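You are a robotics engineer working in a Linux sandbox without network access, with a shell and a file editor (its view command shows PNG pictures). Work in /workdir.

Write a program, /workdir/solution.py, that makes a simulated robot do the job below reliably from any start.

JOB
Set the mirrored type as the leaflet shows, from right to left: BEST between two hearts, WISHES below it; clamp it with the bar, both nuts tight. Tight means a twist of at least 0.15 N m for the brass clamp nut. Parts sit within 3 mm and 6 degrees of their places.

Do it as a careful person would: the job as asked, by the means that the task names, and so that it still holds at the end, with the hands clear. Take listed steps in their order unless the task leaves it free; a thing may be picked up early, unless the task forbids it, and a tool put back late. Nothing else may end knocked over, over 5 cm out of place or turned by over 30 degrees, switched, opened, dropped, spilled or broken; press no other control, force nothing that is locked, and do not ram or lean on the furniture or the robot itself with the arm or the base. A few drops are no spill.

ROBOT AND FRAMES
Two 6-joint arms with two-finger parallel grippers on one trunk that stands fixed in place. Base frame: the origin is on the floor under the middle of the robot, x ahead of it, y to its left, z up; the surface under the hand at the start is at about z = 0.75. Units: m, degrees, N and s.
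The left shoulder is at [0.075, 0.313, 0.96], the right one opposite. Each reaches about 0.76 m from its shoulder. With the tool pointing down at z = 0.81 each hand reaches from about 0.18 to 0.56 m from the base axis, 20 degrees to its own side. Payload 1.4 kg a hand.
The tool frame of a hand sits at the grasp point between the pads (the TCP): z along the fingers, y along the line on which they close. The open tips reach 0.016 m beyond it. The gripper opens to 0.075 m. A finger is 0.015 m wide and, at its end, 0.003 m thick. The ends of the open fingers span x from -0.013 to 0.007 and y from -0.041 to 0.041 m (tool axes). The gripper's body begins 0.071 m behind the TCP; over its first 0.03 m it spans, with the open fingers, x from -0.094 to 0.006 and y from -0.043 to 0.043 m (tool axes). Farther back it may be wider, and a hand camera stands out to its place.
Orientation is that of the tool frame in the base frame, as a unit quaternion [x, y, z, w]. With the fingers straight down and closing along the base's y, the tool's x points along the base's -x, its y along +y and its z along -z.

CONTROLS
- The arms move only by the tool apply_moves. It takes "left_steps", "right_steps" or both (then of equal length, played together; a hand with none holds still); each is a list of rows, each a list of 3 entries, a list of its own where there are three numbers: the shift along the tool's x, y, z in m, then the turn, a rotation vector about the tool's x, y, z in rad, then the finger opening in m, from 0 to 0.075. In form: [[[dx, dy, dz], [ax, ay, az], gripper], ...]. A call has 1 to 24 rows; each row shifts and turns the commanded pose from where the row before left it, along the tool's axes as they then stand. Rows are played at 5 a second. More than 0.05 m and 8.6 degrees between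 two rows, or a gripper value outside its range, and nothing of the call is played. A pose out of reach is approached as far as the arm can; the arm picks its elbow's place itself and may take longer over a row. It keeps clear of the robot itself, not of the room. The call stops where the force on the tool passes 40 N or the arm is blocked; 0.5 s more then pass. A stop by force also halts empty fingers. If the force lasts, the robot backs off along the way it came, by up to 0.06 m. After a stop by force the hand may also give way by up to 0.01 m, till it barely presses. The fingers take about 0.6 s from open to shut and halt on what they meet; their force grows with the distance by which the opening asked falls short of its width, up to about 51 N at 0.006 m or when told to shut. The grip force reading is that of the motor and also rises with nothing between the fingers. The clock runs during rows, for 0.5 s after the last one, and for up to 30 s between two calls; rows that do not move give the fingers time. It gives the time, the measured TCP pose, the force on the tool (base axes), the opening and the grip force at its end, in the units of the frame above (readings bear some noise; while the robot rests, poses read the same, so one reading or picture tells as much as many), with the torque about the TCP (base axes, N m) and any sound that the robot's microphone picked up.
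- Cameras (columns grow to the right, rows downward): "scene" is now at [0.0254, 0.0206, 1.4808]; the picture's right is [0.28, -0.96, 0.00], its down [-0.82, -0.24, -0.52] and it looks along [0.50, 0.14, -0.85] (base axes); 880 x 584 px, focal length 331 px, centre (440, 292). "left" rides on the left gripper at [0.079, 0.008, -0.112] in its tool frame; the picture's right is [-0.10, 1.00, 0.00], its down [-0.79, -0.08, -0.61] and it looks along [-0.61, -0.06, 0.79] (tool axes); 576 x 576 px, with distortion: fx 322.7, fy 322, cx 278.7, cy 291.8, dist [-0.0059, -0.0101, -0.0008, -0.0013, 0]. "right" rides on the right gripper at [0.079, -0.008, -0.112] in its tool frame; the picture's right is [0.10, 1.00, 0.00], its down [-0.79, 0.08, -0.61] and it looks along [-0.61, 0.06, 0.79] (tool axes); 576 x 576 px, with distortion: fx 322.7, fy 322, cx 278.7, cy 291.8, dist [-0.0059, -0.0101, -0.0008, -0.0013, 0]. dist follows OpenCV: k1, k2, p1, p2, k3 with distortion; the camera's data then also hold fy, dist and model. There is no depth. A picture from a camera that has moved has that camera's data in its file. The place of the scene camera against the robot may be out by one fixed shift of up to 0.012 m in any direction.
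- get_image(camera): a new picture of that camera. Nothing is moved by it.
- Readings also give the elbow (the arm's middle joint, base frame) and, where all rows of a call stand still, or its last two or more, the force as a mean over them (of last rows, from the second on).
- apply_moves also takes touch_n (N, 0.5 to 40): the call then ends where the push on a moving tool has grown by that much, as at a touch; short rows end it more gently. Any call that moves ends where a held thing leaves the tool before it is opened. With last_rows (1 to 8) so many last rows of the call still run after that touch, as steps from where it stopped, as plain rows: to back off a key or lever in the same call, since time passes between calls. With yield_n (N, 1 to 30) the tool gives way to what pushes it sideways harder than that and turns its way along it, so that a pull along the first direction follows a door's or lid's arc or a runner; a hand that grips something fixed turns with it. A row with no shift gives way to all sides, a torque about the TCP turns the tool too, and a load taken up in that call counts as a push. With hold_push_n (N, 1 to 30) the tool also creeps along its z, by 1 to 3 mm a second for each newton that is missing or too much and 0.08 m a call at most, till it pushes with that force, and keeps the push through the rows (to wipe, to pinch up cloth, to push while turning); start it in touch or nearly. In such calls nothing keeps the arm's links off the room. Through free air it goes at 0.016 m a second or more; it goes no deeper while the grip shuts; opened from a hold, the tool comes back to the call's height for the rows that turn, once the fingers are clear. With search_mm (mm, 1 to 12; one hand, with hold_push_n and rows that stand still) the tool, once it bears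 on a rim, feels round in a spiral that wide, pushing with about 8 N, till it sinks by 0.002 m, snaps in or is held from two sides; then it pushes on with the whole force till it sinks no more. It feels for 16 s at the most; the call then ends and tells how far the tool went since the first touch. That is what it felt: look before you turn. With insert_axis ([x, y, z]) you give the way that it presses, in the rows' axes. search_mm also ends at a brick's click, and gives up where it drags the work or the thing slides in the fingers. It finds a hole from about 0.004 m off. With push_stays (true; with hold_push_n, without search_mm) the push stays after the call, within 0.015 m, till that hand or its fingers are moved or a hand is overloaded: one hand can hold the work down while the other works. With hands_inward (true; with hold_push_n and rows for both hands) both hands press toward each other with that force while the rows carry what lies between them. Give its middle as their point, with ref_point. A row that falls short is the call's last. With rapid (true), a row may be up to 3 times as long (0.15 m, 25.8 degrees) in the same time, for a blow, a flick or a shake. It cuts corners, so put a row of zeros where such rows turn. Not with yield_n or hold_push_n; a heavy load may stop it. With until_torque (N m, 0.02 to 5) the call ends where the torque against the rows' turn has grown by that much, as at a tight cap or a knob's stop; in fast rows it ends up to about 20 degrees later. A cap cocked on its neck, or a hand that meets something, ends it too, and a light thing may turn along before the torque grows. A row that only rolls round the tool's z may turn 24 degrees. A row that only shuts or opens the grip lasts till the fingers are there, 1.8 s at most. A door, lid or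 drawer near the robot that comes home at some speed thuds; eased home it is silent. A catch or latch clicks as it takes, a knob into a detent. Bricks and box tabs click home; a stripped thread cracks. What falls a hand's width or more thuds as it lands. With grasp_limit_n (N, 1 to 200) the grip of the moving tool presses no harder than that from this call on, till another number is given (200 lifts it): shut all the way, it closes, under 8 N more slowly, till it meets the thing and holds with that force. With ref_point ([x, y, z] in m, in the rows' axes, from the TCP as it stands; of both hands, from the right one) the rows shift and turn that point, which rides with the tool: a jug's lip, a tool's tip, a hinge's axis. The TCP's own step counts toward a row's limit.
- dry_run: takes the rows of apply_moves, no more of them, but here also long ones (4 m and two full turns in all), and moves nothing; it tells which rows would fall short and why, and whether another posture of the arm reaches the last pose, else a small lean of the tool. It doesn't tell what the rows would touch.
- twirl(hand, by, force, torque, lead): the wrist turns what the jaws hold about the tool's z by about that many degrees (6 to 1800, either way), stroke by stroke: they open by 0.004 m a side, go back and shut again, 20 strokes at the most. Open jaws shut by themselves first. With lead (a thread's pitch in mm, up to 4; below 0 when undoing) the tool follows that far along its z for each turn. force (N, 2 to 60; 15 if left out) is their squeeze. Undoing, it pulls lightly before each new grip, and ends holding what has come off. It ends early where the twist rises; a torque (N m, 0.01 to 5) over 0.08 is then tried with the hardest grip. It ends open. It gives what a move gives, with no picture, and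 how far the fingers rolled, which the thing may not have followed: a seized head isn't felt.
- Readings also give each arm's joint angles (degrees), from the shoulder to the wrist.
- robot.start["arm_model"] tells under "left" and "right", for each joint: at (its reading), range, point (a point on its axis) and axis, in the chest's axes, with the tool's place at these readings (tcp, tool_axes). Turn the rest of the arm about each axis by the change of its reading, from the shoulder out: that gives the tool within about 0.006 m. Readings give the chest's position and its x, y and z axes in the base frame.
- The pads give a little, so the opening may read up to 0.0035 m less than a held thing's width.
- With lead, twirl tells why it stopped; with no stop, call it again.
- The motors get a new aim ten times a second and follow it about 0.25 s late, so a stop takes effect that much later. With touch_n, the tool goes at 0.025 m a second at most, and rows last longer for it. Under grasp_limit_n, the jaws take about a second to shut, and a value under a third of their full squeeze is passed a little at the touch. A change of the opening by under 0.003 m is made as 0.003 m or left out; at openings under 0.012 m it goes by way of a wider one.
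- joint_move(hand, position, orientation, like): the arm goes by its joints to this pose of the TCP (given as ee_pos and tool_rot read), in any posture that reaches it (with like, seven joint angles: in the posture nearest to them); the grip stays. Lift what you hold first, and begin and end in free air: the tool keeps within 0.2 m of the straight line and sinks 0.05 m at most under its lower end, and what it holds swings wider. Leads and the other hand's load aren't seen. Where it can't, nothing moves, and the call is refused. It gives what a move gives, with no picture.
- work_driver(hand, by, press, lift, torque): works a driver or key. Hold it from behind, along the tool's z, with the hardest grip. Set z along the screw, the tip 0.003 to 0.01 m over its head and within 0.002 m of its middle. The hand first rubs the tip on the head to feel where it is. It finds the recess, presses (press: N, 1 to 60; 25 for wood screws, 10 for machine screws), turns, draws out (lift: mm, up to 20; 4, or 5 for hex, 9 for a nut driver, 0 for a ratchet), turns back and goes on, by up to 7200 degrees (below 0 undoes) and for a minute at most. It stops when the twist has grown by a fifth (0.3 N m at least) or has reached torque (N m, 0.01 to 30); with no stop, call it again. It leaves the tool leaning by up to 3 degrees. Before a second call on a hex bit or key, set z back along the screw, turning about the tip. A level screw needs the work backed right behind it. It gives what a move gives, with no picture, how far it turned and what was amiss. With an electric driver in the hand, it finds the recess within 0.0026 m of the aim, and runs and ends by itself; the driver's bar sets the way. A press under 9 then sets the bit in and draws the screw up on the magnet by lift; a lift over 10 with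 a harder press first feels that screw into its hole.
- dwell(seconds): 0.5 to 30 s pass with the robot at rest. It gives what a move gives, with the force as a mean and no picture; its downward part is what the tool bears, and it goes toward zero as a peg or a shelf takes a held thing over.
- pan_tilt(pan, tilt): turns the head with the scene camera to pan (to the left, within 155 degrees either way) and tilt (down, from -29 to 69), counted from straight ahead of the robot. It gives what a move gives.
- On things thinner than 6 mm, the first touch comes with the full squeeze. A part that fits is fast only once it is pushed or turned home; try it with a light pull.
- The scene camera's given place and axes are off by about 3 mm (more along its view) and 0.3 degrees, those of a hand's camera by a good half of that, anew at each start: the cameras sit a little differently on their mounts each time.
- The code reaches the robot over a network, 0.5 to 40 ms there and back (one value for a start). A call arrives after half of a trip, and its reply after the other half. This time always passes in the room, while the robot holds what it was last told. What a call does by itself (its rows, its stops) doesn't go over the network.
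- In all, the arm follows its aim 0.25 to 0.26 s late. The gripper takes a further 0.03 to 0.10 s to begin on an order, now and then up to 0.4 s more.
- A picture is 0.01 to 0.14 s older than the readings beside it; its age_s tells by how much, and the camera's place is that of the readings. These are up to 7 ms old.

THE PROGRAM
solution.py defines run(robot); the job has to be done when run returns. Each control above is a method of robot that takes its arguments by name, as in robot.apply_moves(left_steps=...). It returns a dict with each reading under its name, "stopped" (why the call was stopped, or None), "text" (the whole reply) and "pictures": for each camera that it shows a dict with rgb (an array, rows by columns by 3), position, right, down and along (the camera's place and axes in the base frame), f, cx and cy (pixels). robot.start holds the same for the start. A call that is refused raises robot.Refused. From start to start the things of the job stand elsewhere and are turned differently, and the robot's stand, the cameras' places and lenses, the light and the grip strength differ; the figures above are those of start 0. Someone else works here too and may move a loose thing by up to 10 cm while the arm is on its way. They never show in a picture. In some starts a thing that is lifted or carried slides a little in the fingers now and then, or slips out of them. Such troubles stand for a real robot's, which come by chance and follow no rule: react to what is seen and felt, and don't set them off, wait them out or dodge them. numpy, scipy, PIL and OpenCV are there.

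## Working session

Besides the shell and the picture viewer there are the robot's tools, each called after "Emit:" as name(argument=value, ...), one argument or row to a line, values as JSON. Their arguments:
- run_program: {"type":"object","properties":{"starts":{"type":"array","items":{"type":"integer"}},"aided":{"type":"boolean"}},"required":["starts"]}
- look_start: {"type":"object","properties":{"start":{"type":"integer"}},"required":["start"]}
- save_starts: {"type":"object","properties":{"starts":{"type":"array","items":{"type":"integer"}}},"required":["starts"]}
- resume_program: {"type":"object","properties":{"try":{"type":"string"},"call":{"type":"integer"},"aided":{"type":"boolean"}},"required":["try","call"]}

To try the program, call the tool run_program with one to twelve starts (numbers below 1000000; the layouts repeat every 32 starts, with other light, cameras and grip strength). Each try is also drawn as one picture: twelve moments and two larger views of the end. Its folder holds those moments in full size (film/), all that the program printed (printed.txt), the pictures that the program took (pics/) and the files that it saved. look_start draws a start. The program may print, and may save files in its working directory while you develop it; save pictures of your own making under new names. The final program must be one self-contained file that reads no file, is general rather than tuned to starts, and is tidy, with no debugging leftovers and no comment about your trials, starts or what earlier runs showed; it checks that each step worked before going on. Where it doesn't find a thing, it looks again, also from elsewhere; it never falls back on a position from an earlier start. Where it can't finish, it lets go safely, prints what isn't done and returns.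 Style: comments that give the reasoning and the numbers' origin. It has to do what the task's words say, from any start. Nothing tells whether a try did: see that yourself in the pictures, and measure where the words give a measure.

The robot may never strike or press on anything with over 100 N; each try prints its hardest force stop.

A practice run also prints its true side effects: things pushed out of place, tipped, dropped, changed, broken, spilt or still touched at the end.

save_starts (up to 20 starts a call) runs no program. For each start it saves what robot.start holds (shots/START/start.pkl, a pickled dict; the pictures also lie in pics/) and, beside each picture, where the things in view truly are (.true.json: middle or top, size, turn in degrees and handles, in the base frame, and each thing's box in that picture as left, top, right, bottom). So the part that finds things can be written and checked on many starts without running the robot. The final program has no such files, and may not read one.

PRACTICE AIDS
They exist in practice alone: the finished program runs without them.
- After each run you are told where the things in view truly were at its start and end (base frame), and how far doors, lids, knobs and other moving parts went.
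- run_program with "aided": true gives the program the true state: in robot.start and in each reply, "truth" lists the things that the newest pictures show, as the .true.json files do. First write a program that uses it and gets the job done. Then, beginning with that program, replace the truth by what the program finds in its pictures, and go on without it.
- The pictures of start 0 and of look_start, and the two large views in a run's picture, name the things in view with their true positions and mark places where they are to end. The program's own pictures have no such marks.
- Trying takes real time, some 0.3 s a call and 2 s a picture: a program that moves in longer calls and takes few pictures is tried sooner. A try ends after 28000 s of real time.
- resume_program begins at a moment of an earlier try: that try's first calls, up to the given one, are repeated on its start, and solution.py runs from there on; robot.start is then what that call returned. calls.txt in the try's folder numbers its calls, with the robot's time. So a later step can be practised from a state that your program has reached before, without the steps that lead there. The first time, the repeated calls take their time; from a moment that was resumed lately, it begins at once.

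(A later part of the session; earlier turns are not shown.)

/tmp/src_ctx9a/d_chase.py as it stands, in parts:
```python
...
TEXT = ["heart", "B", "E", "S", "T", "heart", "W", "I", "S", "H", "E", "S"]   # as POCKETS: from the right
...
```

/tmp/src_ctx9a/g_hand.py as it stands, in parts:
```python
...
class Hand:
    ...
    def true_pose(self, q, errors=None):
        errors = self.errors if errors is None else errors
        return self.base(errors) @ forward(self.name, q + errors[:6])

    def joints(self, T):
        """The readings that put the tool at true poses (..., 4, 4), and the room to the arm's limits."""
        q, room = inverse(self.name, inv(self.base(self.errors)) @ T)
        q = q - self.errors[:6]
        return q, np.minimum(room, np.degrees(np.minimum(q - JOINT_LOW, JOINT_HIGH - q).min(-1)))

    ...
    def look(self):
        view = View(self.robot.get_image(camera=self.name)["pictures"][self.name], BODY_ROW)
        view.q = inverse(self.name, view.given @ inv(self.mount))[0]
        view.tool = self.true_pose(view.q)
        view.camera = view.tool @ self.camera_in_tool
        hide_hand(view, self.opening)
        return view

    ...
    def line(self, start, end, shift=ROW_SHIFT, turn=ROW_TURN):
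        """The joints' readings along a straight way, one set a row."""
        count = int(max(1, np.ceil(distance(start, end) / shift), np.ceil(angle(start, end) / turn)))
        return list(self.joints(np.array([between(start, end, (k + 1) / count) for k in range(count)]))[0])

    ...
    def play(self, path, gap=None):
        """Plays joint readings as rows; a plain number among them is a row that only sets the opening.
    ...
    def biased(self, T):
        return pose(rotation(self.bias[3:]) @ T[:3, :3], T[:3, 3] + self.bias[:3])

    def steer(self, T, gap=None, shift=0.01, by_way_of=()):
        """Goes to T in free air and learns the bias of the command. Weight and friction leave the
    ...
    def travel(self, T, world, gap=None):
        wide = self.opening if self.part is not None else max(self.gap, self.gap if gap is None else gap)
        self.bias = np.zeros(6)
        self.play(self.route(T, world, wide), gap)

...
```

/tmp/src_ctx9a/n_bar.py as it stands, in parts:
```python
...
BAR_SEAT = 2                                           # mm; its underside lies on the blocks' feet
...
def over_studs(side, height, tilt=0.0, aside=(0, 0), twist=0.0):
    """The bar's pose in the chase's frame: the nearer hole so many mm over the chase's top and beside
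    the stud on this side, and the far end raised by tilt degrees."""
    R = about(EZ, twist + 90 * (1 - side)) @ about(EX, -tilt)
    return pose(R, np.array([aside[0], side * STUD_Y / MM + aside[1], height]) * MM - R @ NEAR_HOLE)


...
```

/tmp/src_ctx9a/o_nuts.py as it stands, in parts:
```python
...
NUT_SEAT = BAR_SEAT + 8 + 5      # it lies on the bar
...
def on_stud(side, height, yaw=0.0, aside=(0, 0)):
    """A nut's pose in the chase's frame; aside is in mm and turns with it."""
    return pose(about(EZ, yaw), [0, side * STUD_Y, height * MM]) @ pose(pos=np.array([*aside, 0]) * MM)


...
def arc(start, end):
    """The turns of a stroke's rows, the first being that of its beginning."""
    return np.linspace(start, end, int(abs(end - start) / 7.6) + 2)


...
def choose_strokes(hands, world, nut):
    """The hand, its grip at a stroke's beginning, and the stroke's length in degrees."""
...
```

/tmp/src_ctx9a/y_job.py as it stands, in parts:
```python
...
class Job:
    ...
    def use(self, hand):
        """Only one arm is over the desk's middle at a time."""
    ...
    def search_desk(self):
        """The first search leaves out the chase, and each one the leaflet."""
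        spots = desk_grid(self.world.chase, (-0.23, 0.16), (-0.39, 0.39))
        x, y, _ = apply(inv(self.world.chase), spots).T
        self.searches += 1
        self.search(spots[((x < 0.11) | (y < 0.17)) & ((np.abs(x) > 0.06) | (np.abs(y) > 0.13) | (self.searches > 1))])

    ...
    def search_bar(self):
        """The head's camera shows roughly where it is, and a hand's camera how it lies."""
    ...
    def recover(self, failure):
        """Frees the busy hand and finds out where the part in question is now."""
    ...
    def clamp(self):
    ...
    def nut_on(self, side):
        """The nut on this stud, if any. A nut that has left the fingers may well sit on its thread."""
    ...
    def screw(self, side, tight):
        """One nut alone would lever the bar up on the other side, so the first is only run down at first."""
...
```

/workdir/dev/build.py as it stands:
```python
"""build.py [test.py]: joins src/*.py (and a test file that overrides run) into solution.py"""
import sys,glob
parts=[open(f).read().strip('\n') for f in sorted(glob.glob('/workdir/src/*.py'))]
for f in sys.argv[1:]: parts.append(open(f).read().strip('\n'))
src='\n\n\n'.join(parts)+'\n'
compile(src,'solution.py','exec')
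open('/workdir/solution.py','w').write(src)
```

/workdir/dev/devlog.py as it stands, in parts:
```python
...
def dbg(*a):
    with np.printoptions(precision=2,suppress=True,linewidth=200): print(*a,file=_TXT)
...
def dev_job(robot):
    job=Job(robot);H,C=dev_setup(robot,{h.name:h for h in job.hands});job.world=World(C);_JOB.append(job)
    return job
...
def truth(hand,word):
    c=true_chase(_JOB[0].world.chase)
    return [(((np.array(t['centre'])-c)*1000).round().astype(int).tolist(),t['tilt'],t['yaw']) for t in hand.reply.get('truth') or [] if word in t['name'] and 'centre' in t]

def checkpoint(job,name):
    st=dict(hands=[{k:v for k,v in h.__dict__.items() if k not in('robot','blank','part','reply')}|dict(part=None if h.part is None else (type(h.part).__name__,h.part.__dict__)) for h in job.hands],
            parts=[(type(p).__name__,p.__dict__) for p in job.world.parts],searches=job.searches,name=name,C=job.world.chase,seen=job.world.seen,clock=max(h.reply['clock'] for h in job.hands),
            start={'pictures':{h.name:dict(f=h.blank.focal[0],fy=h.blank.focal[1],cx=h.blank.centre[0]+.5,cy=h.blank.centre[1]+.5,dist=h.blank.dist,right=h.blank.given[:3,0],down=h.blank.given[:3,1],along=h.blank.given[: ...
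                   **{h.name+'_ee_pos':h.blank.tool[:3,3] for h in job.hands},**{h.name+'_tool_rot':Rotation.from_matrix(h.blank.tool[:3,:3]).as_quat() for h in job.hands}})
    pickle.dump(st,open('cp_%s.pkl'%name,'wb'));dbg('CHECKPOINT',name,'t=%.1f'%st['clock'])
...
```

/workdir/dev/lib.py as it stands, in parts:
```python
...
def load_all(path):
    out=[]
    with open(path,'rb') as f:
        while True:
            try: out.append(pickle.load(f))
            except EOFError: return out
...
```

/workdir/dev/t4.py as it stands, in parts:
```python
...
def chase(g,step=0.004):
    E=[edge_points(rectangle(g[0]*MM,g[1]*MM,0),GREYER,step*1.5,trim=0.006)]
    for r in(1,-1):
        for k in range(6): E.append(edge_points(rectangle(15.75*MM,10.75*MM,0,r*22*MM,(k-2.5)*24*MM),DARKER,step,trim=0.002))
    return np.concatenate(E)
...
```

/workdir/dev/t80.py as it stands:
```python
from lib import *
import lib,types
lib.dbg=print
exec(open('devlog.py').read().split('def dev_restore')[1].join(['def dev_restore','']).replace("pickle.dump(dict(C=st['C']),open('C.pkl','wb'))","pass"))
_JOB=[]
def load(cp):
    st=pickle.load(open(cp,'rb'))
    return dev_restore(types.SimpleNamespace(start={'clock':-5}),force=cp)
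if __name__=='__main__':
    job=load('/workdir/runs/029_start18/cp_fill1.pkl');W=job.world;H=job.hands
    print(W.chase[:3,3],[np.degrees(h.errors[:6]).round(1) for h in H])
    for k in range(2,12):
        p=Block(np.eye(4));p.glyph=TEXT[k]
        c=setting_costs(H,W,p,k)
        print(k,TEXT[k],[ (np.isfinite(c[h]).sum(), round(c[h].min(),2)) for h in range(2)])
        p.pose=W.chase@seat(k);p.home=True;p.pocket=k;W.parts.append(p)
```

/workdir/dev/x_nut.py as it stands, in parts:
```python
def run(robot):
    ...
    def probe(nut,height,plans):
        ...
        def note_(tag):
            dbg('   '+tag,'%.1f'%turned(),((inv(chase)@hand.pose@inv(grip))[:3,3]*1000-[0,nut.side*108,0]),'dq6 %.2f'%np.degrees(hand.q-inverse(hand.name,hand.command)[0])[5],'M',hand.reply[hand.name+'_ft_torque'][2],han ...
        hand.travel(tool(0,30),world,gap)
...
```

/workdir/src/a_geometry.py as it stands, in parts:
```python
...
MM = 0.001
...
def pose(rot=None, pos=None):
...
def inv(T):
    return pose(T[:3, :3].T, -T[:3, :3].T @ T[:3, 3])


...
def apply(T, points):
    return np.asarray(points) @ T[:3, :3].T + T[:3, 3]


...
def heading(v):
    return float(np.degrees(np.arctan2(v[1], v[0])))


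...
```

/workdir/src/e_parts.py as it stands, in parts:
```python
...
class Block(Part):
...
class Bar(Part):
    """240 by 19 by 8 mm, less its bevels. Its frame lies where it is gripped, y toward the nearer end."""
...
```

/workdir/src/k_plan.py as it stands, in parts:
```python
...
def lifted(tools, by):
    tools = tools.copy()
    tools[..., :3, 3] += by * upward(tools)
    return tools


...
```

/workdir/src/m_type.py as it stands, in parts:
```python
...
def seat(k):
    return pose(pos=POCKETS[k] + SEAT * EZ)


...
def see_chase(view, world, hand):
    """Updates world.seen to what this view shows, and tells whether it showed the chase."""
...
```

```bash
cd /workdir/dev && cat > t83.py <<'EOF'
from t80 import *
run=sys.argv[1];t0,t1=float(sys.argv[2]),float(sys.argv[3])
job=load(f'/workdir/runs/{run}/cp_screw1True.pkl');W=job.world;H={h.name:h for h in job.hands}
M=load_all(f'/workdir/runs/{run}/moves.pkl')
for m in M:
    if t0<m['clock']<t1 and m['tag']=='turn':
        h=H[m['hand']];T=inv(W.chase)@h.true_pose(m['q']);Tc=inv(W.chase)@h.true_pose(m['cmd'])
        tip=apply(T,[0,0,.017])*1000-[0,108*np.sign(T[1,3]),0];tc=apply(Tc,[0,0,.017])*1000-[0,108*np.sign(T[1,3]),0]
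        print('%.1f'%m['clock'],m['hand'],'tip',tip,'cmd',tc,'head %.0f'%heading(T[:3,0]),'gap',m['gap'],'q',np.degrees(m['q']).round(),'F',m['F'],(m['stopped'] or '')[:20])
EOF
python3 t83.py 029_start4 995 1015;python3 t83.py 029_start4 1300 1450
```

```text
1003.1 left tip [ 0.44  0.36 49.9 ] cmd [ 0.14  2.96 47.87] head -121 gap 0.0389 q [-18.  45.  72.  55.   9.  75.] F [4.2, -0.7, 0.4] 
1004.0 left tip [ 0.13  1.05 37.72] cmd [ 0.49  3.81 33.87] head -120 gap 0.0389 q [-18.  46.  74.  53.   9.  75.] F [-1.0, -0.7, 0.2] 
1005.0 left tip [-1.01  4.06 25.  ] cmd [-0.14  6.22 21.32] head -120 gap 0.0389 q [-18.  47.  75.  52.   9.  75.] F [-2.2, -0.5, 1.0] 
1005.9 left tip [-0.36  3.31 14.09] cmd [-0.25  4.92 10.53] head -120 gap 0.0389 q [-18.  48.  76.  50.   9.  76.] F [0.0, -0.6, 1.4] 
1011.5 left tip [-0.26 -2.06 11.92] cmd [-0.28  5.03  8.43] head 91 gap 0.0229 q [-21.  49.  75.  48. -11. -70.] F [6.3, -3.1, 0.8] 
1313.2 left tip [ 2.76 -2.02 50.02] cmd [ 2.97 -1.22 48.48] head -121 gap 0.038 q [-18.  47.  69.  58.   9.  76.] F [-0.2, -0.8, -0.5] 
1314.1 left tip [ 3.25 -2.11 38.49] cmd [ 3.15 -0.41 34.47] head -121 gap 0.038 q [-18.  48.  70.  56.   9.  76.] F [0.3, 0.5, 0.7] 
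1315.2 left tip [-1.24  4.33 23.5 ] cmd [-0.56  5.1  21.05] head -120 gap 0.038 q [-17.  48.  73.  53.   9.  76.] F [-2.7, 1.6, 0.9] 
1316.0 left tip [-1.22  2.37 16.3 ] cmd [-0.68  3.05 11.26] head -120 gap 0.038 q [-18.  49.  74.  51.   9.  76.] F [-2.0, 0.1, 1.2] 
1321.7 left tip [-1.39 -1.68 11.23] cmd [-0.36  3.65  7.57] head 90 gap 0.0227 q [-20.  49.  74.  49. -11. -71.] F [-7.5, 1.0, -0.2] 
1327.0 left tip [ 0.77  2.52 13.84] cmd [-0.1   4.66  9.51] head -120 gap 0.0376 q [-17.  49.  74.  51.   9.  75.] F [0.4, 0.3, 0.6] 
1332.5 left tip [-1.23 -1.04 11.91] cmd [-1.29  4.43  7.53] head 91 gap 0.0227 q [-20.  49.  75.  49. -11. -70.] F [0.7, -0.6, 1.1] 
1337.9 left tip [ 0.44  3.37 12.  ] cmd [-1.05  5.38  9.47] head -120 gap 0.0376 q [-17.  49.  74.  51.   9.  76.] F [1.2, -0.5, 0.0] 
1344.9 left tip [10.64 15.27 10.94] cmd [-1.64  5.38  8.79] head -149 gap 0.0 q [-17.  49.  75.  45.   9.  46.] F [-2.4, 2.1, -0.5] 
1345.6 left tip [12.26 18.   10.55] cmd [ 9.45 17.24  7.93] head -148 gap 0.0 q [-17.  49.  75.  44.   9.  46.] F [0.2, -0.2, 1.0] 
1346.5 left tip [10.06 18.95  9.04] cmd [ 9.45 17.24  7.93] head -148 gap 0.036 q [-17.  49.  75.  44.   9.  46.] F [-0.2, 0.2, -0.5] 
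1347.7 left tip [11.53 19.28 48.12] cmd [ 9.8  16.7  52.95] head -148 gap 0.036 q [-16.  47.  70.  52.   9.  46.] F [4.9, -1.0, -1.6] 
1373.8 left tip [ 0.26  0.48 51.4 ] cmd [-0.62  0.69 47.46] head -119 gap 0.0391 q [-18.  46.  70.  58.   8.  77.] F [1.2, 0.4, 1.1] 
1374.8 left tip [-0.79 -0.07 35.79] cmd [-0.99 -0.03 33.39] head -120 gap 0.0391 q [-18.  47.  72.  54.   8.  76.] F [4.3, -1.5, 0.3] 
1375.8 left tip [-0.8   0.8  25.64] cmd [-1.85  1.11 22.25] head -120 gap 0.0391 q [-18.  48.  74.  53.   9.  76.] F [-3.3, 1.9, 0.2] 
1376.7 left tip [-0.92  1.49 14.91] cmd [-2.2   2.1  11.06] head -120 gap 0.0391 q [-18.  49.  75.  50.   9.  76.] F [-0.2, -1.1, 0.0] 
1379.1 left tip [ 8.58  5.43 10.08] cmd [-2.47  1.8   8.36] head -149 gap 0.02 q [-18.  49.  75.  44.   8.  47.] F [1.7, -0.3, 0.0] 
1379.8 left tip [9.48 6.79 9.7 ] cmd [7.55 6.12 6.51] head -149 gap 0.02 q [-18.  50.  74.  44.   8.  47.] F [0.7, -1.2, 1.5] 
1380.7 left tip [9.34 7.06 9.22] cmd [7.55 6.12 6.51] head -149 gap 0.036 q [-18.  50.  74.  44.   8.  46.] F [-2.2, 0.4, 0.4] 
1381.8 left tip [ 6.8   7.42 46.6 ] cmd [ 7.75  5.78 51.52] head -150 gap 0.036 q [-18.  47.  70.  52.   8.  46.] F [-5.2, 1.9, -1.0] 
1430.3 left tip [ 1.08 -2.38 50.11] cmd [ 2.37 -1.27 48.78] head -121 gap 0.0391 q [-18.  47.  70.  57.   9.  75.] F [-4.1, 1.1, 0.2] 
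1431.2 left tip [ 3.13 -1.29 37.47] cmd [ 2.61 -0.55 34.76] head -121 gap 0.0391 q [-18.  48.  71.  55.   9.  76.] F [-4.9, 0.6, 0.7] 
1432.4 left tip [-0.36  2.47 24.21] cmd [-1.    5.02 21.77] head -120 gap 0.0391 q [-18.  48.  74.  52.   9.  76.] F [1.1, -1.0, -0.1] 
1433.3 left tip [-1.55  3.76 14.45] cmd [-1.44  6.02 11.4 ] head -120 gap 0.0391 q [-18.  49.  75.  51.   9.  76.] F [-0.5, -1.3, 0.8] 
1435.6 left tip [ 1.31  2.62 11.49] cmd [-0.9   5.44  8.87] head -149 gap 0.0229 q [-18.  49.  76.  45.   6.  47.] F [2.1, -2.3, 1.8] 
1436.9 left tip [ 2.17  1.58 11.82] cmd [-0.83  5.15  8.86] head -179 gap 0.0229 q [-18.  49.  75.  42.   2.  18.] F [5.2, -1.1, 0.6] 
1438.2 left tip [ 1.5  -0.61 11.4 ] cmd [-0.91  4.88  8.79] head 151 gap 0.0229 q [-19.  49.  75.  42.  -3. -11.] F [2.3, -1.1, 2.4] 
1439.6 left tip [ 0.53 -0.8  11.36] cmd [-1.1   4.73  8.85] head 121 gap 0.0229 q [-20.  49.  76.  43.  -8. -40.] F [-4.4, -0.6, 1.0] 
1440.9 left tip [-0.63 -1.64 11.46] cmd [-1.31  4.62  8.83] head 91 gap 0.0229 q [-21.  49.  75.  48. -11. -70.] F [2.7, -1.6, 2.6] 
1446.2 left tip [ 0.65  4.16 15.14] cmd [-1.15  5.59 10.86] head -120 gap 0.0378 q [-17.  49.  75.  51.   9.  76.] F [0.1, 0.3, 0.5] 
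```

```bash
cd /workdir/dev && cat > x_nutedge.py <<'EOF'
import traceback
def run(robot):
    try:
        job=dev_job(robot);W=job.world
        job.search_bar()
        job.search_desk()
        for _ in range(8):
            if job.nut_on(1) is not None: break
            try: job.screw(1,False)
            except Changed: pass
            except Failure as e: dbg('FAIL',e);job.recover(e);job.unsure=False
        nut=job.nut_on(1)
        W.parts.append(Bar(W.chase@over_studs(1,BAR_SEAT)));W.parts[-1].home=True
        for k in range(12):
            p=Block(W.chase@seat(k));p.glyph=TEXT[k];p.home=True;p.pocket=k;W.parts.append(p)
        hand,grip,length=choose_strokes(job.hands,W,nut)
        W.parts=[p for p in W.parts if not(p.home and not isinstance(p,Nut))]
        job.use(hand);hand.tag='turn';gap=.038
        checkpoint(job,'nutedge')
        dbg('grip',hand.name,length,grip[:3,2],grip[:3,3]*1000)
        def tool(turn,lift=0,dx=0): return W.seen@on_stud(1,NUT_SEAT+.5+lift,-turn)@grip@pose(pos=[dx*MM,0,0])
        def rel(): return (apply(inv(W.chase)@hand.pose,[0,0,.017])*1000-[0,108,0]).round(1)
        hand.travel(tool(0,36),W,gap)
        for dx in (0,-2,3,-4,6,0,9,-6,3,0,-2,6):
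            hand.steer(tool(0,30,dx),gap);hand.steer(tool(0,22,dx));see_chase(hand.look(),W,hand)
            for lift in (12,2): hand.steer(tool(0,lift,dx))
            at=lambda turn,lift=0: hand.joints(hand.biased(tool(turn,lift,dx)))[0]
            hand.play([at(0,1),at(0),at(0)]);dbg('dx',dx,'open',rel(),truth(hand,'nut'))
            try:
                hand.play([0.0]);hand.tag='shut';hand.look();hand.tag='turn';dbg('   shut',rel(),hand.opening)
                for a in range(0,length,50):
                    hand.play([at(t) for t in arc(a,a+50)[1:]]);dbg('   ',a+50,rel(),hand.opening,hand.reply[hand.name+'_ft_torque'][2])
                hand.tag='turned';hand.look();hand.tag='turn'
            except Failure as e: dbg('   FAIL',rel(),hand.opening)
            hand.play([gap]+hand.line(hand.aim,lifted(hand.aim,.03),.015))
            hand.travel(tool(0,36),W,gap)
    except Exception: dbg(traceback.format_exc());raise
EOF
cd .. && python3 dev/build.py dev/devlog.py dev/x_nutedge.py
```

```text
(no output)
```

Emit:
run_program(
  starts=[4,6],
  aided=true,
)

```text
start 4: the program ran to its end; ended at 315 s after 257 calls; force stops 0; side effects: none; picture: runs/030_start4/film.png
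truly, at the start (base frame, m): heart type block middle [0.413, 0.298, 0.76], turned -36.0 degrees; letter b type block middle [0.605, -0.307, 0.765], turned -83.0 degrees; letter e type block middle [0.568, 0.397, 0.76], turned -104.0 degrees; letter s type block middle [0.52, -0.196, 0.774], turned 80.0 degrees; letter t type block middle [0.454, 0.382, 0.77], turned 9.0 degrees; heart type block middle [0.51, -0.307, 0.769], turned -19.0 degrees; letter i type block middle [0.408, -0.133, 0.76], turned -175.0 degrees; letter s type block middle [0.567, -0.202, 0.774], turned 12.0 degrees; letter h type block middle [0.386, -0.218, 0.765], turned 64.0 degrees; clamp bar middle [0.601, 0.04, 0.771], turned -90.0 degrees; brass clamp nut middle [0.47, -0.274, 0.764], turned -178.0 degrees; brass clamp nut middle [0.312, -0.2, 0.755], turned 158.0 degrees; letter n type block middle [0.479, 0.22, 0.774], turned -90.0 degrees; steel type chase middle [0.505, 0.04, 0.775], turned -90.0 degrees; letter f type block middle [0.539, 0.22, 0.774], turned -90.0 degrees; wood type board middle [0.535, 0.04, 0.758], turned -90.0 degrees
truly, at the end (base frame, m): heart type block middle [0.413, 0.298, 0.76], turned -36.0 degrees; letter b type block middle [0.605, -0.307, 0.765], turned -83.0 degrees; letter e type block middle [0.568, 0.397, 0.76], turned -104.0 degrees; letter s type block middle [0.52, -0.196, 0.774], turned 80.0 degrees; heart type block middle [0.51, -0.307, 0.769], turned -18.0 degrees; letter w type block middle [0.594, 0.318, 0.774], turned -10.0 degrees; letter i type block middle [0.408, -0.133, 0.76], turned -175.0 degrees; letter s type block middle [0.567, -0.202, 0.774], turned 12.0 degrees; letter h type block middle [0.386, -0.218, 0.765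], turned 64.0 degrees; letter e type block middle [0.493, 0.325, 0.774], turned 0.0 degrees; letter s type block middle [0.501, 0.278, 0.774], turned -115.0 degrees; clamp bar middle [0.601, 0.04, 0.771], turned -90.0 degrees; brass clamp nut middle [0.47, -0.274, 0.764], turned -178.0 degrees; brass clamp nut middle [0.505, 0.149, 0.786], turned 108.0 degrees; letter n type block middle [0.479, 0.22, 0.774], turned -90.0 degrees; letter f type block middle [0.539, 0.22, 0.774], turned -90.0 degrees
truly, parts that move: desk top left drawer slides from 0 (shut) to 330 (open) mm: 0 at the start, 0 to 0 on the way, 0 at the end; desk top right drawer slides from 0 (shut) to 330 (open) mm: 0 at the start, 0 to 0 on the way, 0 at the end

start 6: the program ran to its end; ended at 347 s after 280 calls; force stops 0; side effects: none; picture: runs/030_start6/film.png
truly, at the start (base frame, m): heart type block middle [0.393, 0.268, 0.774], turned -42.0 degrees; letter e type block middle [0.537, 0.273, 0.774], turned -175.0 degrees; letter s type block middle [0.421, -0.147, 0.774], turned -140.0 degrees; letter t type block middle [0.507, 0.383, 0.77], turned 139.0 degrees; heart type block middle [0.479, -0.253, 0.774], turned -176.0 degrees; letter w type block middle [0.402, 0.416, 0.764], turned 9.0 degrees; letter i type block middle [0.372, -0.284, 0.769], turned -114.0 degrees; letter s type block middle [0.489, -0.14, 0.774], turned -90.0 degrees; letter h type block middle [0.335, -0.193, 0.765], turned 91.0 degrees; letter e type block middle [0.549, 0.22, 0.774], turned -90.0 degrees; letter s type block middle [0.48, 0.265, 0.774], turned -100.0 degrees; clamp bar middle [0.551, 0.04, 0.771], turned -90.0 degrees; brass clamp nut middle [0.416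, -0.238, 0.764], turned 100.0 degrees; brass clamp nut middle [0.477, -0.308, 0.755], turned -27.0 degrees; steel type chase middle [0.455, 0.04, 0.775], turned -90.0 degrees; wood type board middle [0.485, 0.04, 0.758], turned -90.0 degrees
truly, at the end (base frame, m): heart type block middle [0.393, 0.268, 0.774], turned -42.0 degrees; letter b type block middle [0.532, -0.196, 0.774], turned 134.0 degrees; letter e type block middle [0.537, 0.273, 0.774], turned -175.0 degrees; letter s type block middle [0.421, -0.147, 0.774], turned -140.0 degrees; letter t type block middle [0.507, 0.383, 0.77], turned 138.0 degrees; heart type block middle [0.479, -0.253, 0.774], turned -176.0 degrees; letter w type block middle [0.402, 0.416, 0.764], turned 9.0 degrees; letter i type block middle [0.371, -0.284, 0.769], turned -113.0 degrees; letter s type block middle [0.489, -0.14, 0.774], turned -90.0 degrees; letter h type block middle [0.335, -0.193, 0.765], turned 91.0 degrees; letter e type block middle [0.549, 0.22, 0.774], turned -90.0 degrees; letter s type block middle [0.48, 0.265, 0.774], turned -100.0 degrees; clamp bar middle [0.551, 0.04, 0.771], turned -90.0 degrees; brass clamp nut middle [0.416, -0.238, 0.764], turned 100.0 degrees; brass clamp nut middle [0.455, 0.148, 0.786], turned -45.0 degrees; letter n type block middle [0.429, 0.22, 0.774], turned -90.0 degrees
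```

```bash
cd /workdir; for s in 4 6; do sed -n '/^grip/,$p' runs/030_start$s/dev.txt | cut -c1-140 | sed 's/\[(\[-[0-9]*, -[0-9]*, -[0-9]*\], 0, [-0-9.]*), //' | awk '/chase/{printf "\n%s",$0;next}{printf " | %s",$0}' | sed 's/  */ /g' | cut -c1-330; echo; done
```

```text
 | grip left 150 [ 0.09 0.15 -0.98] [-1.22 -2.11 13.79]
 chase [-1.07 0.51 0.02] 0.82 299 2 | dx 0 open [-1.1 1.1 12.8] ([0, 108, 20], 0, 116.0)] | shut [-0.4 0.8 12.2] 0.0227 | 50 [ 0.8 -0.1 11.6] 0.0227 0.11 | 100 [ 0.2 -2.3 11.6] 0.0227 -0.03 | 150 [-0.4 -2.4 12. ] 0.0227 0.08
 chase [-0.28 2.99 -0.25] 0.84 311 1 | dx -2 open [ 0.8 5.3 13.6] ([0, 108, 20], 0, -34.0)] | shut [ 1.6 4.7 13.3] 0.0227 | 50 [ 4.4 2. 13.1] 0.0227 0.08 | 100 [ 3.4 -2.6 13. ] 0.0227 0.08 | 150 [-0.2 -3.7 12.6] 0.0227 0.06
 chase [-2.12 0.55 -1.26] 0.80 309 2 | dx 3 open [-4. -1.2 9.3] ([0, 108, 19], 0, 175.0)] | shut [-2.1 -1.9 9.5] 0.0229 | 50 [-2.4 -0.2 9.6] 0.0227 0.09 | 100 [-2. 1.8 8.9] 0.0227 0.08 | 150 [-1. 0.7 9.5] 0.0227 0.04
 chase [-0.58 2.56 -0.46] 0.81 307 1 | dx -4 open [-0.6 7.9 7.6] ([0, 108, 19], 0, 24.0)] | shut [1.9 6.1 8.3] 0.0229 | 50 [5.1 2. 8. ] 0.0229 0.05 | 100 [ 4.3 -2.4 7.9] 0.0227 0.08 | 150 [-0.5 -5.8 8.1] 0.0227 0.06
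 chase [-1.62 0.51 -1.13] 0.83 321 1 | dx 6 open [-4.4 -3.7 11.2] ([0, 108, 19], 0, -126.0)] | shut [-3.3 -4.3 10.8] 0.0229 | 50 [-5.1 -1.9 10.9] 0.0227 0.08 | 100 [-3.9 1.2 10.7] 0.0227 0.05 | 150 [-1.2 2.4 10.3] 0.0227 0.06
 chase [-0.88 1.15 -0.75] 0.81 318 1 | dx 0 open [-1.1 1.8 12.4] ([0, 108, 18], 0, 83.0)] | shut [-0.7 1.3 12.2] 0.0227 | 50 [ 0.3 0.2 12.5] 0.0227 0.09 | 100 [-0.3 -1.3 12. ] 0.0227 0.07 | 150 [-0.7 -2.4 12.3] 0.0225 0.04
 chase [-1.67 0.4 -0.28] 0.84 324 1 | dx 9 open [-6.1 -6.4 10.5] ([0, 108, 18], 0, -67.0)] | shut [-4.9 -7.2 10.3] 0.0225 | 50 [-9.2 -2.4 9.8] 0.0225 0.07 | 100 [-7.2 3.7 10.2] 0.0225 0.08 | 150 [-1.7 6.9 10.3] 0.0225 0.08
 chase [-0.56 3.01 -0.88] 0.81 301 5 | dx -6 open [ 0.7 9.8 10.2] ([0, 108, 17], 0, 143.0)] | shut [ 3.2 8.4 10.7] 0.0221 | 50 [ 7.9 3.1 10.2] 0.0221 0.14 | 100 [ 6.6 -4.7 11.1] 0.0221 0.07 | 150 [-0.2 -8.4 10.9] 0.0221 0.04
 chase [-1.29 1.1 -1.05] 0.83 313 1 | dx 3 open [-2.2 -0.3 11.1] ([0, 108, 17], 0, -9.0)] | shut [-1. -0.2 11.1] 0.0225 | 50 [-1. -1.1 11.4] 0.0225 0.07 | 100 [-0.8 -0.6 11. ] 0.0225 0.07 | 150 [-0.6 0.8 10.6] 0.0225 0.08
 chase [-0.42 2.6 -1.04] 0.83 314 1 | dx 0 open [ 0.2 3.9 12.4] ([0, 108, 16], 0, -160.0)] | shut [0.9 3.1 8.3] 0.0223 | 50 [3.3 0.6 8.3] 0.0223 0.06 | 100 [ 2.8 -1.6 8.6] 0.0223 0.05 | 150 [-0.8 -3.3 8.3] 0.0223 0.05
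 chase [-1.48 1.2 -1.02] 0.82 300 1 | dx -2 open [ 1.4 3.7 12.8] ([0, 109, 16], 0, 49.0)] | shut [ 0.9 3.7 11.8] 0.0223 | 50 [ 3.1 1.5 11.6] 0.0223 0.08 | 100 [ 2.2 -3.7 11.7] 0.0223 0.03 | 150 [-0.7 -3.2 11.1] 0.0221 0.1
 chase [-1.96 1.21 -1.02] 0.84 323 1 | dx 6 open [-3.8 -4. 9.6] ([0, 109, 16], 0, -102.0)] | shut [-3.7 -4.1 9.2] 0.0223 | 50 [-5.6 -1.6 10. ] 0.0223 -0.01 | 100 [-4.9 3.1 9. ] 0.0223 0.09 | 150 [-1.3 4. 9.8] 0.0223 0.09

 | grip left 150 [ 0. 0. -1.] [ 0. 0. 14.]
 chase [-0.9 0.21 -3.19] 0.96 401 1 | dx 0 open [-1.1 0.5 10.1] ([0, 108, 20], 0, -59.0)] | shut [-0.6 -0.1 9.4] 0.0228 | 50 [-1.6 -0.4 9.3] 0.0228 0.07 | 100 [-0.6 -0.2 9.8] 0.0227 0.08 | 150 [-0. -0.5 9.6] 0.0227 0.05
 chase [ 0.72 1.97 -1.67] 0.97 400 1 | dx -2 open [ 2.3 3.1 11.2] ([0, 108, 20], 0, 152.0)] | shut [ 2.9 2. 10.4] 0.0227 | 50 [ 3.4 -0.4 10.7] 0.0227 0.12 | 100 [ 1.2 -1.8 10.5] 0.0227 0.09 | 150 [-1.4 -2.7 10.5] 0.0227 0.09
 chase [ 0.6 0.95 -1.24] 0.98 395 1 | dx 3 open [-3.8 -0.3 11.3] ([0, 108, 19], 0, 2.0)] | shut [-2.2 -1.9 11.5] 0.0227 | 50 [-2.4 -0.3 11.3] 0.0227 0.07 | 100 [-1. 0.7 11.5] 0.0227 0.04 | 150 [ 0.5 1.1 11.2] 0.0227 0.05
 chase [ 0.9 1.6 -1.15] 0.94 404 1 | dx -4 open [ 4.8 3.4 12.2] ([0, 108, 19], 0, -148.0)] | shut [ 4.8 3.2 10.6] 0.0227 | 50 [ 5.1 -1.4 10.6] 0.0227 0.07 | 100 [ 1.3 -5.7 10.3] 0.0227 0.08 | 150 [-2.5 -4.6 10.4] 0.0227 0.11
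 chase [-0.49 -0.46 -1.54] 0.98 401 1 | dx 6 open [-5.2 -3.3 11. ] ([0, 108, 19], 0, 63.0)] | shut [-6. -3.3 9.6] 0.0228 | 50 [-6.9 1.7 10.1] 0.0228 0.08 | 100 [-3.2 5.1 9.9] 0.0228 0.11 | 150 [2.4 4.4 9.8] 0.0228 -0.03
 chase [-0.59 0.61 -2.79] 0.97 396 1 | dx 0 open [-2.1 0.5 10. ] ([0, 108, 18], 0, -85.0)] | shut [-1.4 -0.5 9.5] 0.0226 | 50 [-1.4 0.1 9.5] 0.0226 0.08 | 100 [-1.1 0.2 9.5] 0.0226 0.08 | 150 [0.5 1.6 9.3] 0.0226 0.09
 chase [-0.77 -0.43 -1.37] 0.98 401 1 | dx 9 open [-9.2 -4.5 11.2] ([0, 108, 18], 0, 126.0)] | shut [-8.5 -5.8 11. ] 0.0226 | 50 [-9.2 1.6 11. ] 0.0226 0.08 | 100 [-3.4 7. 11.3] 0.0226 0.07 | 150 [ 4.4 8.1 11.2] 0.0226 0.03
 chase [ 0.65 1.45 -1.28] 0.93 406 1 | dx -6 open [ 5.2 4.5 11.1] ([0, 108, 17], 0, -23.0)] | shut [ 6.3 3.7 11.2] 0.0221 | 50 [ 6.1 -3. 11. ] 0.0221 0.09 | 100 [ 2.5 -5.7 10.8] 0.0221 0.1 | 150 [-3.5 -5.2 11.1] 0.022 0.09
 chase [ 0.69 1.38 -0.8 ] 0.97 392 1 | dx 3 open [-2.9 -0. 11.1] ([0, 108, 17], 0, -171.0)] | shut [-2.1 -0.9 11.1] 0.0226 | 50 [-1. 0.7 11.6] 0.0226 0.09 | 100 [-0.9 0.8 11. ] 0.0226 0.08 | 150 [ 0.3 1.2 10.9] 0.0224 0.03
 chase [ 0.29 0.86 -0.95] 0.95 381 1 | dx 0 open [-1.4 1.7 11.4] ([0, 108, 17], 0, 39.0)] | shut [-0.2 0.5 11.2] 0.0226 | 50 [-0.4 -0.3 11.6] 0.0224 0.07 | 100 [-0.4 -0.6 11.5] 0.0224 0.03 | 150 [ 0.3 0.8 10.9] 0.0224 0.06
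 chase [ 1.66 1.44 -0.54] 0.94 402 1 | dx -2 open [ 3.6 2.3 11.9] ([0, 108, 16], 0, -108.0)] | shut [ 3.5 2.6 10.8] 0.0222 | 50 [ 3.4 -1.7 11.3] 0.0221 0.09 | 100 [ 1.9 -2.6 11.1] 0.0221 0.08 | 150 [-2.4 -3.6 10.1] 0.0221 0.06
 chase [-0.37 -0.13 -0.92] 0.97 401 1 | dx 6 open [-7.1 -2.6 9.9] ([0, 108, 16], 0, 105.0)] | shut [-6.1 -3.7 9.9] 0.0223 | 50 [-6.7 1.4 10.1] 0.0223 0.06 | 100 [-2.5 4.9 10.1] 0.0223 0.11 | 150 [2.8 4.9 9.9] 0.0223 0.05
```

```bash
cd /workdir/dev && python3 - <<'EOF'
s=open('x_nutedge.py').read()
s=s.replace("""        job.search_desk()
""","""        job.search_desk()
        for _ in range(6):
            if any(isinstance(p,Bar) and p.home for p in W.parts): break
            try: job.clamp()
            except Changed: pass
            except Failure as e: dbg('FAIL',e);job.recover(e);job.unsure=False
""").replace("        W.parts.append(Bar(W.chase@over_studs(1,BAR_SEAT)));W.parts[-1].home=True\n","").replace("not isinstance(p,Nut))","isinstance(p,Block))")
s=s.replace("def tool(turn,lift=0,dx=0): return W.seen@on_stud(1,NUT_SEAT+.5+lift,-turn)@grip@pose(pos=[dx*MM,0,0])","def tool(turn,lift=0,dx=0): return W.seen@on_stud(1,NUT_SEAT+.5+lift+dx,-turn)@grip")
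s=s.replace("(0,-2,3,-4,6,0,9,-6,3,0,-2,6)","(-2,-4,-6,-3,-5,-7,-4,-3,0,2,4,3,5,6,4,5)").replace("truth(hand,'nut')","truth(hand,'clamp')")
open('x_nutedge2.py','w').write(s)
EOF
cd .. && python3 dev/build.py dev/devlog.py dev/x_nutedge2.py && grep -h "^## turn" runs/029_start*/dev.txt | awk '{print $3,$4,$5,$6,$7,$8,$9,$10,$11,$12,$13,$14}' | sed 's/t=.*//' | sort | uniq -c
```

```text
      2 -1 right 105 [ 0.09 0.33 -0.94] [-1.24 -4.63 13.16] 
      2 -1 right 120 [ 0. 0.34 -0.94] [ 0. -4.79 13.16] 
      2 -1 right 135 [ 0. 0.34 -0.94] [ 0. -4.79 13.16] 
      4 -1 right 150 [ 0. 0.17 -0.98] [ 0. -2.43 13.79] 
      2 -1 right 150 [ 0. 0.34 -0.94] [ 0. -4.79 13.16] 
      2 -1 right 150 [ 0.04 0.17 -0.98] [-0.63 -2.35 13.79] 
      4 -1 right 150 [-0.04 0.17 -0.98] [ 0.63 -2.35 13.79] 
      1 1 left 135 [ 0.24 0.24 -0.94] [-3.39 -3.39 13.16] 
      3 1 left 150 [ 0. 0. -1.] [ 0. 0. 14.] 
     13 1 left 150 [ 0.09 0.15 -0.98] [-1.22 -2.11 13.79] 
      3 1 left 150 [ 0.12 0.12 -0.98] [-1.72 -1.72 13.79] 
      1 1 right 135 [-0.13 0.48 -0.87] [ 1.14 -4.25 13.62] 
```

Emit:
run_program(
  starts=[4,16],
  aided=true,
)

```text
start 4: the program ran to its end; ended at 397 s after 328 calls; force stops 0; side effects: none; picture: runs/031_start4/film.png
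truly, at the start (base frame, m): heart type block middle [0.413, 0.298, 0.76], turned -36.0 degrees; letter b type block middle [0.605, -0.307, 0.765], turned -83.0 degrees; letter e type block middle [0.568, 0.397, 0.76], turned -104.0 degrees; letter s type block middle [0.52, -0.196, 0.774], turned 80.0 degrees; letter t type block middle [0.454, 0.382, 0.77], turned 9.0 degrees; heart type block middle [0.51, -0.307, 0.769], turned -19.0 degrees; letter i type block middle [0.408, -0.133, 0.76], turned -175.0 degrees; letter s type block middle [0.567, -0.202, 0.774], turned 12.0 degrees; letter h type block middle [0.386, -0.218, 0.765], turned 64.0 degrees; clamp bar middle [0.601, 0.04, 0.771], turned -90.0 degrees; brass clamp nut middle [0.47, -0.274, 0.764], turned -178.0 degrees; brass clamp nut middle [0.312, -0.2, 0.755], turned 158.0 degrees; letter n type block middle [0.479, 0.22, 0.774], turned -90.0 degrees; steel type chase middle [0.505, 0.04, 0.775], turned -90.0 degrees; letter f type block middle [0.539, 0.22, 0.774], turned -90.0 degrees; wood type board middle [0.535, 0.04, 0.758], turned -90.0 degrees
truly, at the end (base frame, m): heart type block middle [0.413, 0.298, 0.76], turned -36.0 degrees; letter b type block middle [0.605, -0.307, 0.765], turned -83.0 degrees; letter e type block middle [0.568, 0.397, 0.76], turned -104.0 degrees; letter s type block middle [0.519, -0.196, 0.774], turned 80.0 degrees; heart type block middle [0.51, -0.308, 0.769], turned -18.0 degrees; letter w type block middle [0.593, 0.318, 0.774], turned -10.0 degrees; letter i type block middle [0.408, -0.133, 0.76], turned -175.0 degrees; letter s type block middle [0.566, -0.202, 0.774], turned 12.0 degrees; letter h type block middle [0.386, -0.218, 0.765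], turned 64.0 degrees; letter e type block middle [0.492, 0.325, 0.774], turned 0.0 degrees; letter s type block middle [0.5, 0.278, 0.774], turned -115.0 degrees; clamp bar middle [0.504, 0.04, 0.775], turned -90.0 degrees; brass clamp nut middle [0.47, -0.274, 0.764], turned -178.0 degrees; brass clamp nut middle [0.503, 0.149, 0.787], turned -88.0 degrees; letter n type block middle [0.478, 0.22, 0.774], turned -90.0 degrees; letter f type block middle [0.538, 0.22, 0.774], turned -90.0 degrees
truly, parts that move: desk top left drawer slides from 0 (shut) to 330 (open) mm: 0 at the start, 0 to 0 on the way, 0 at the end; desk top right drawer slides from 0 (shut) to 330 (open) mm: 0 at the start, 0 to 0 on the way, 0 at the end

start 16: the program ran to its end; ended at 489 s after 414 calls; force stops 1, the hardest at 40 N; side effects: none; picture: runs/031_start16/film.png
truly, at the start (base frame, m): heart type block middle [0.479, 0.275, 0.774], turned -90.0 degrees; letter b type block middle [0.514, -0.125, 0.774], turned 47.0 degrees; letter e type block middle [0.595, 0.355, 0.774], turned -48.0 degrees; letter s type block middle [0.405, -0.176, 0.765], turned 84.0 degrees; letter t type block middle [0.543, 0.389, 0.76], turned 89.0 degrees; heart type block middle [0.456, -0.325, 0.76], turned 10.0 degrees; letter w type block middle [0.605, 0.263, 0.774], turned -2.0 degrees; letter i type block middle [0.592, -0.308, 0.765], turned -75.0 degrees; letter s type block middle [0.58, -0.153, 0.774], turned 114.0 degrees; letter h type block middle [0.52, -0.226, 0.774], turned 166.0 degrees; letter e type block middle [0.482, 0.324, 0.774], turned 114.0 degrees; letter s type block middle [0.48, 0.391, 0.76], turned 105.0 degrees; clamp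 bar middle [0.601, 0.04, 0.771], turned -90.0 degrees; brass clamp nut middle [0.441, -0.239, 0.764], turned -88.0 degrees; brass clamp nut middle [0.578, -0.198, 0.764], turned -102.0 degrees; letter a type block middle [0.539, 0.33, 0.774], turned -90.0 degrees
truly, at the end (base frame, m): heart type block middle [0.478, 0.275, 0.774], turned -90.0 degrees; letter b type block middle [0.513, -0.125, 0.774], turned 48.0 degrees; letter e type block middle [0.594, 0.355, 0.774], turned -48.0 degrees; letter s type block middle [0.405, -0.176, 0.765], turned 84.0 degrees; letter t type block middle [0.543, 0.389, 0.76], turned 89.0 degrees; heart type block middle [0.456, -0.325, 0.76], turned 10.0 degrees; letter w type block middle [0.604, 0.263, 0.774], turned -2.0 degrees; letter i type block middle [0.592, -0.308, 0.765], turned -75.0 degrees; letter s type block middle [0.579, -0.153, 0.774], turned 114.0 degrees; letter h type block middle [0.52, -0.226, 0.774], turned 166.0 degrees; letter e type block middle [0.481, 0.324, 0.774], turned 115.0 degrees; clamp bar middle [0.503, 0.04, 0.775], turned -90.0 degrees; brass clamp nut middle [0.504, 0.148, 0.787], turned 153.0 degrees; brass clamp nut middle [0.577, -0.198, 0.764], turned -102.0 degrees; letter n type block middle [0.478, 0.22, 0.774], turned -90.0 degrees; letter f type block middle [0.538, 0.22, 0.774], turned -90.0 degrees
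truly, parts that move: desk top right drawer slides from 0 (shut) to 330 (open) mm: 0 at the start, 0 to 0 on the way, 0 at the end
```

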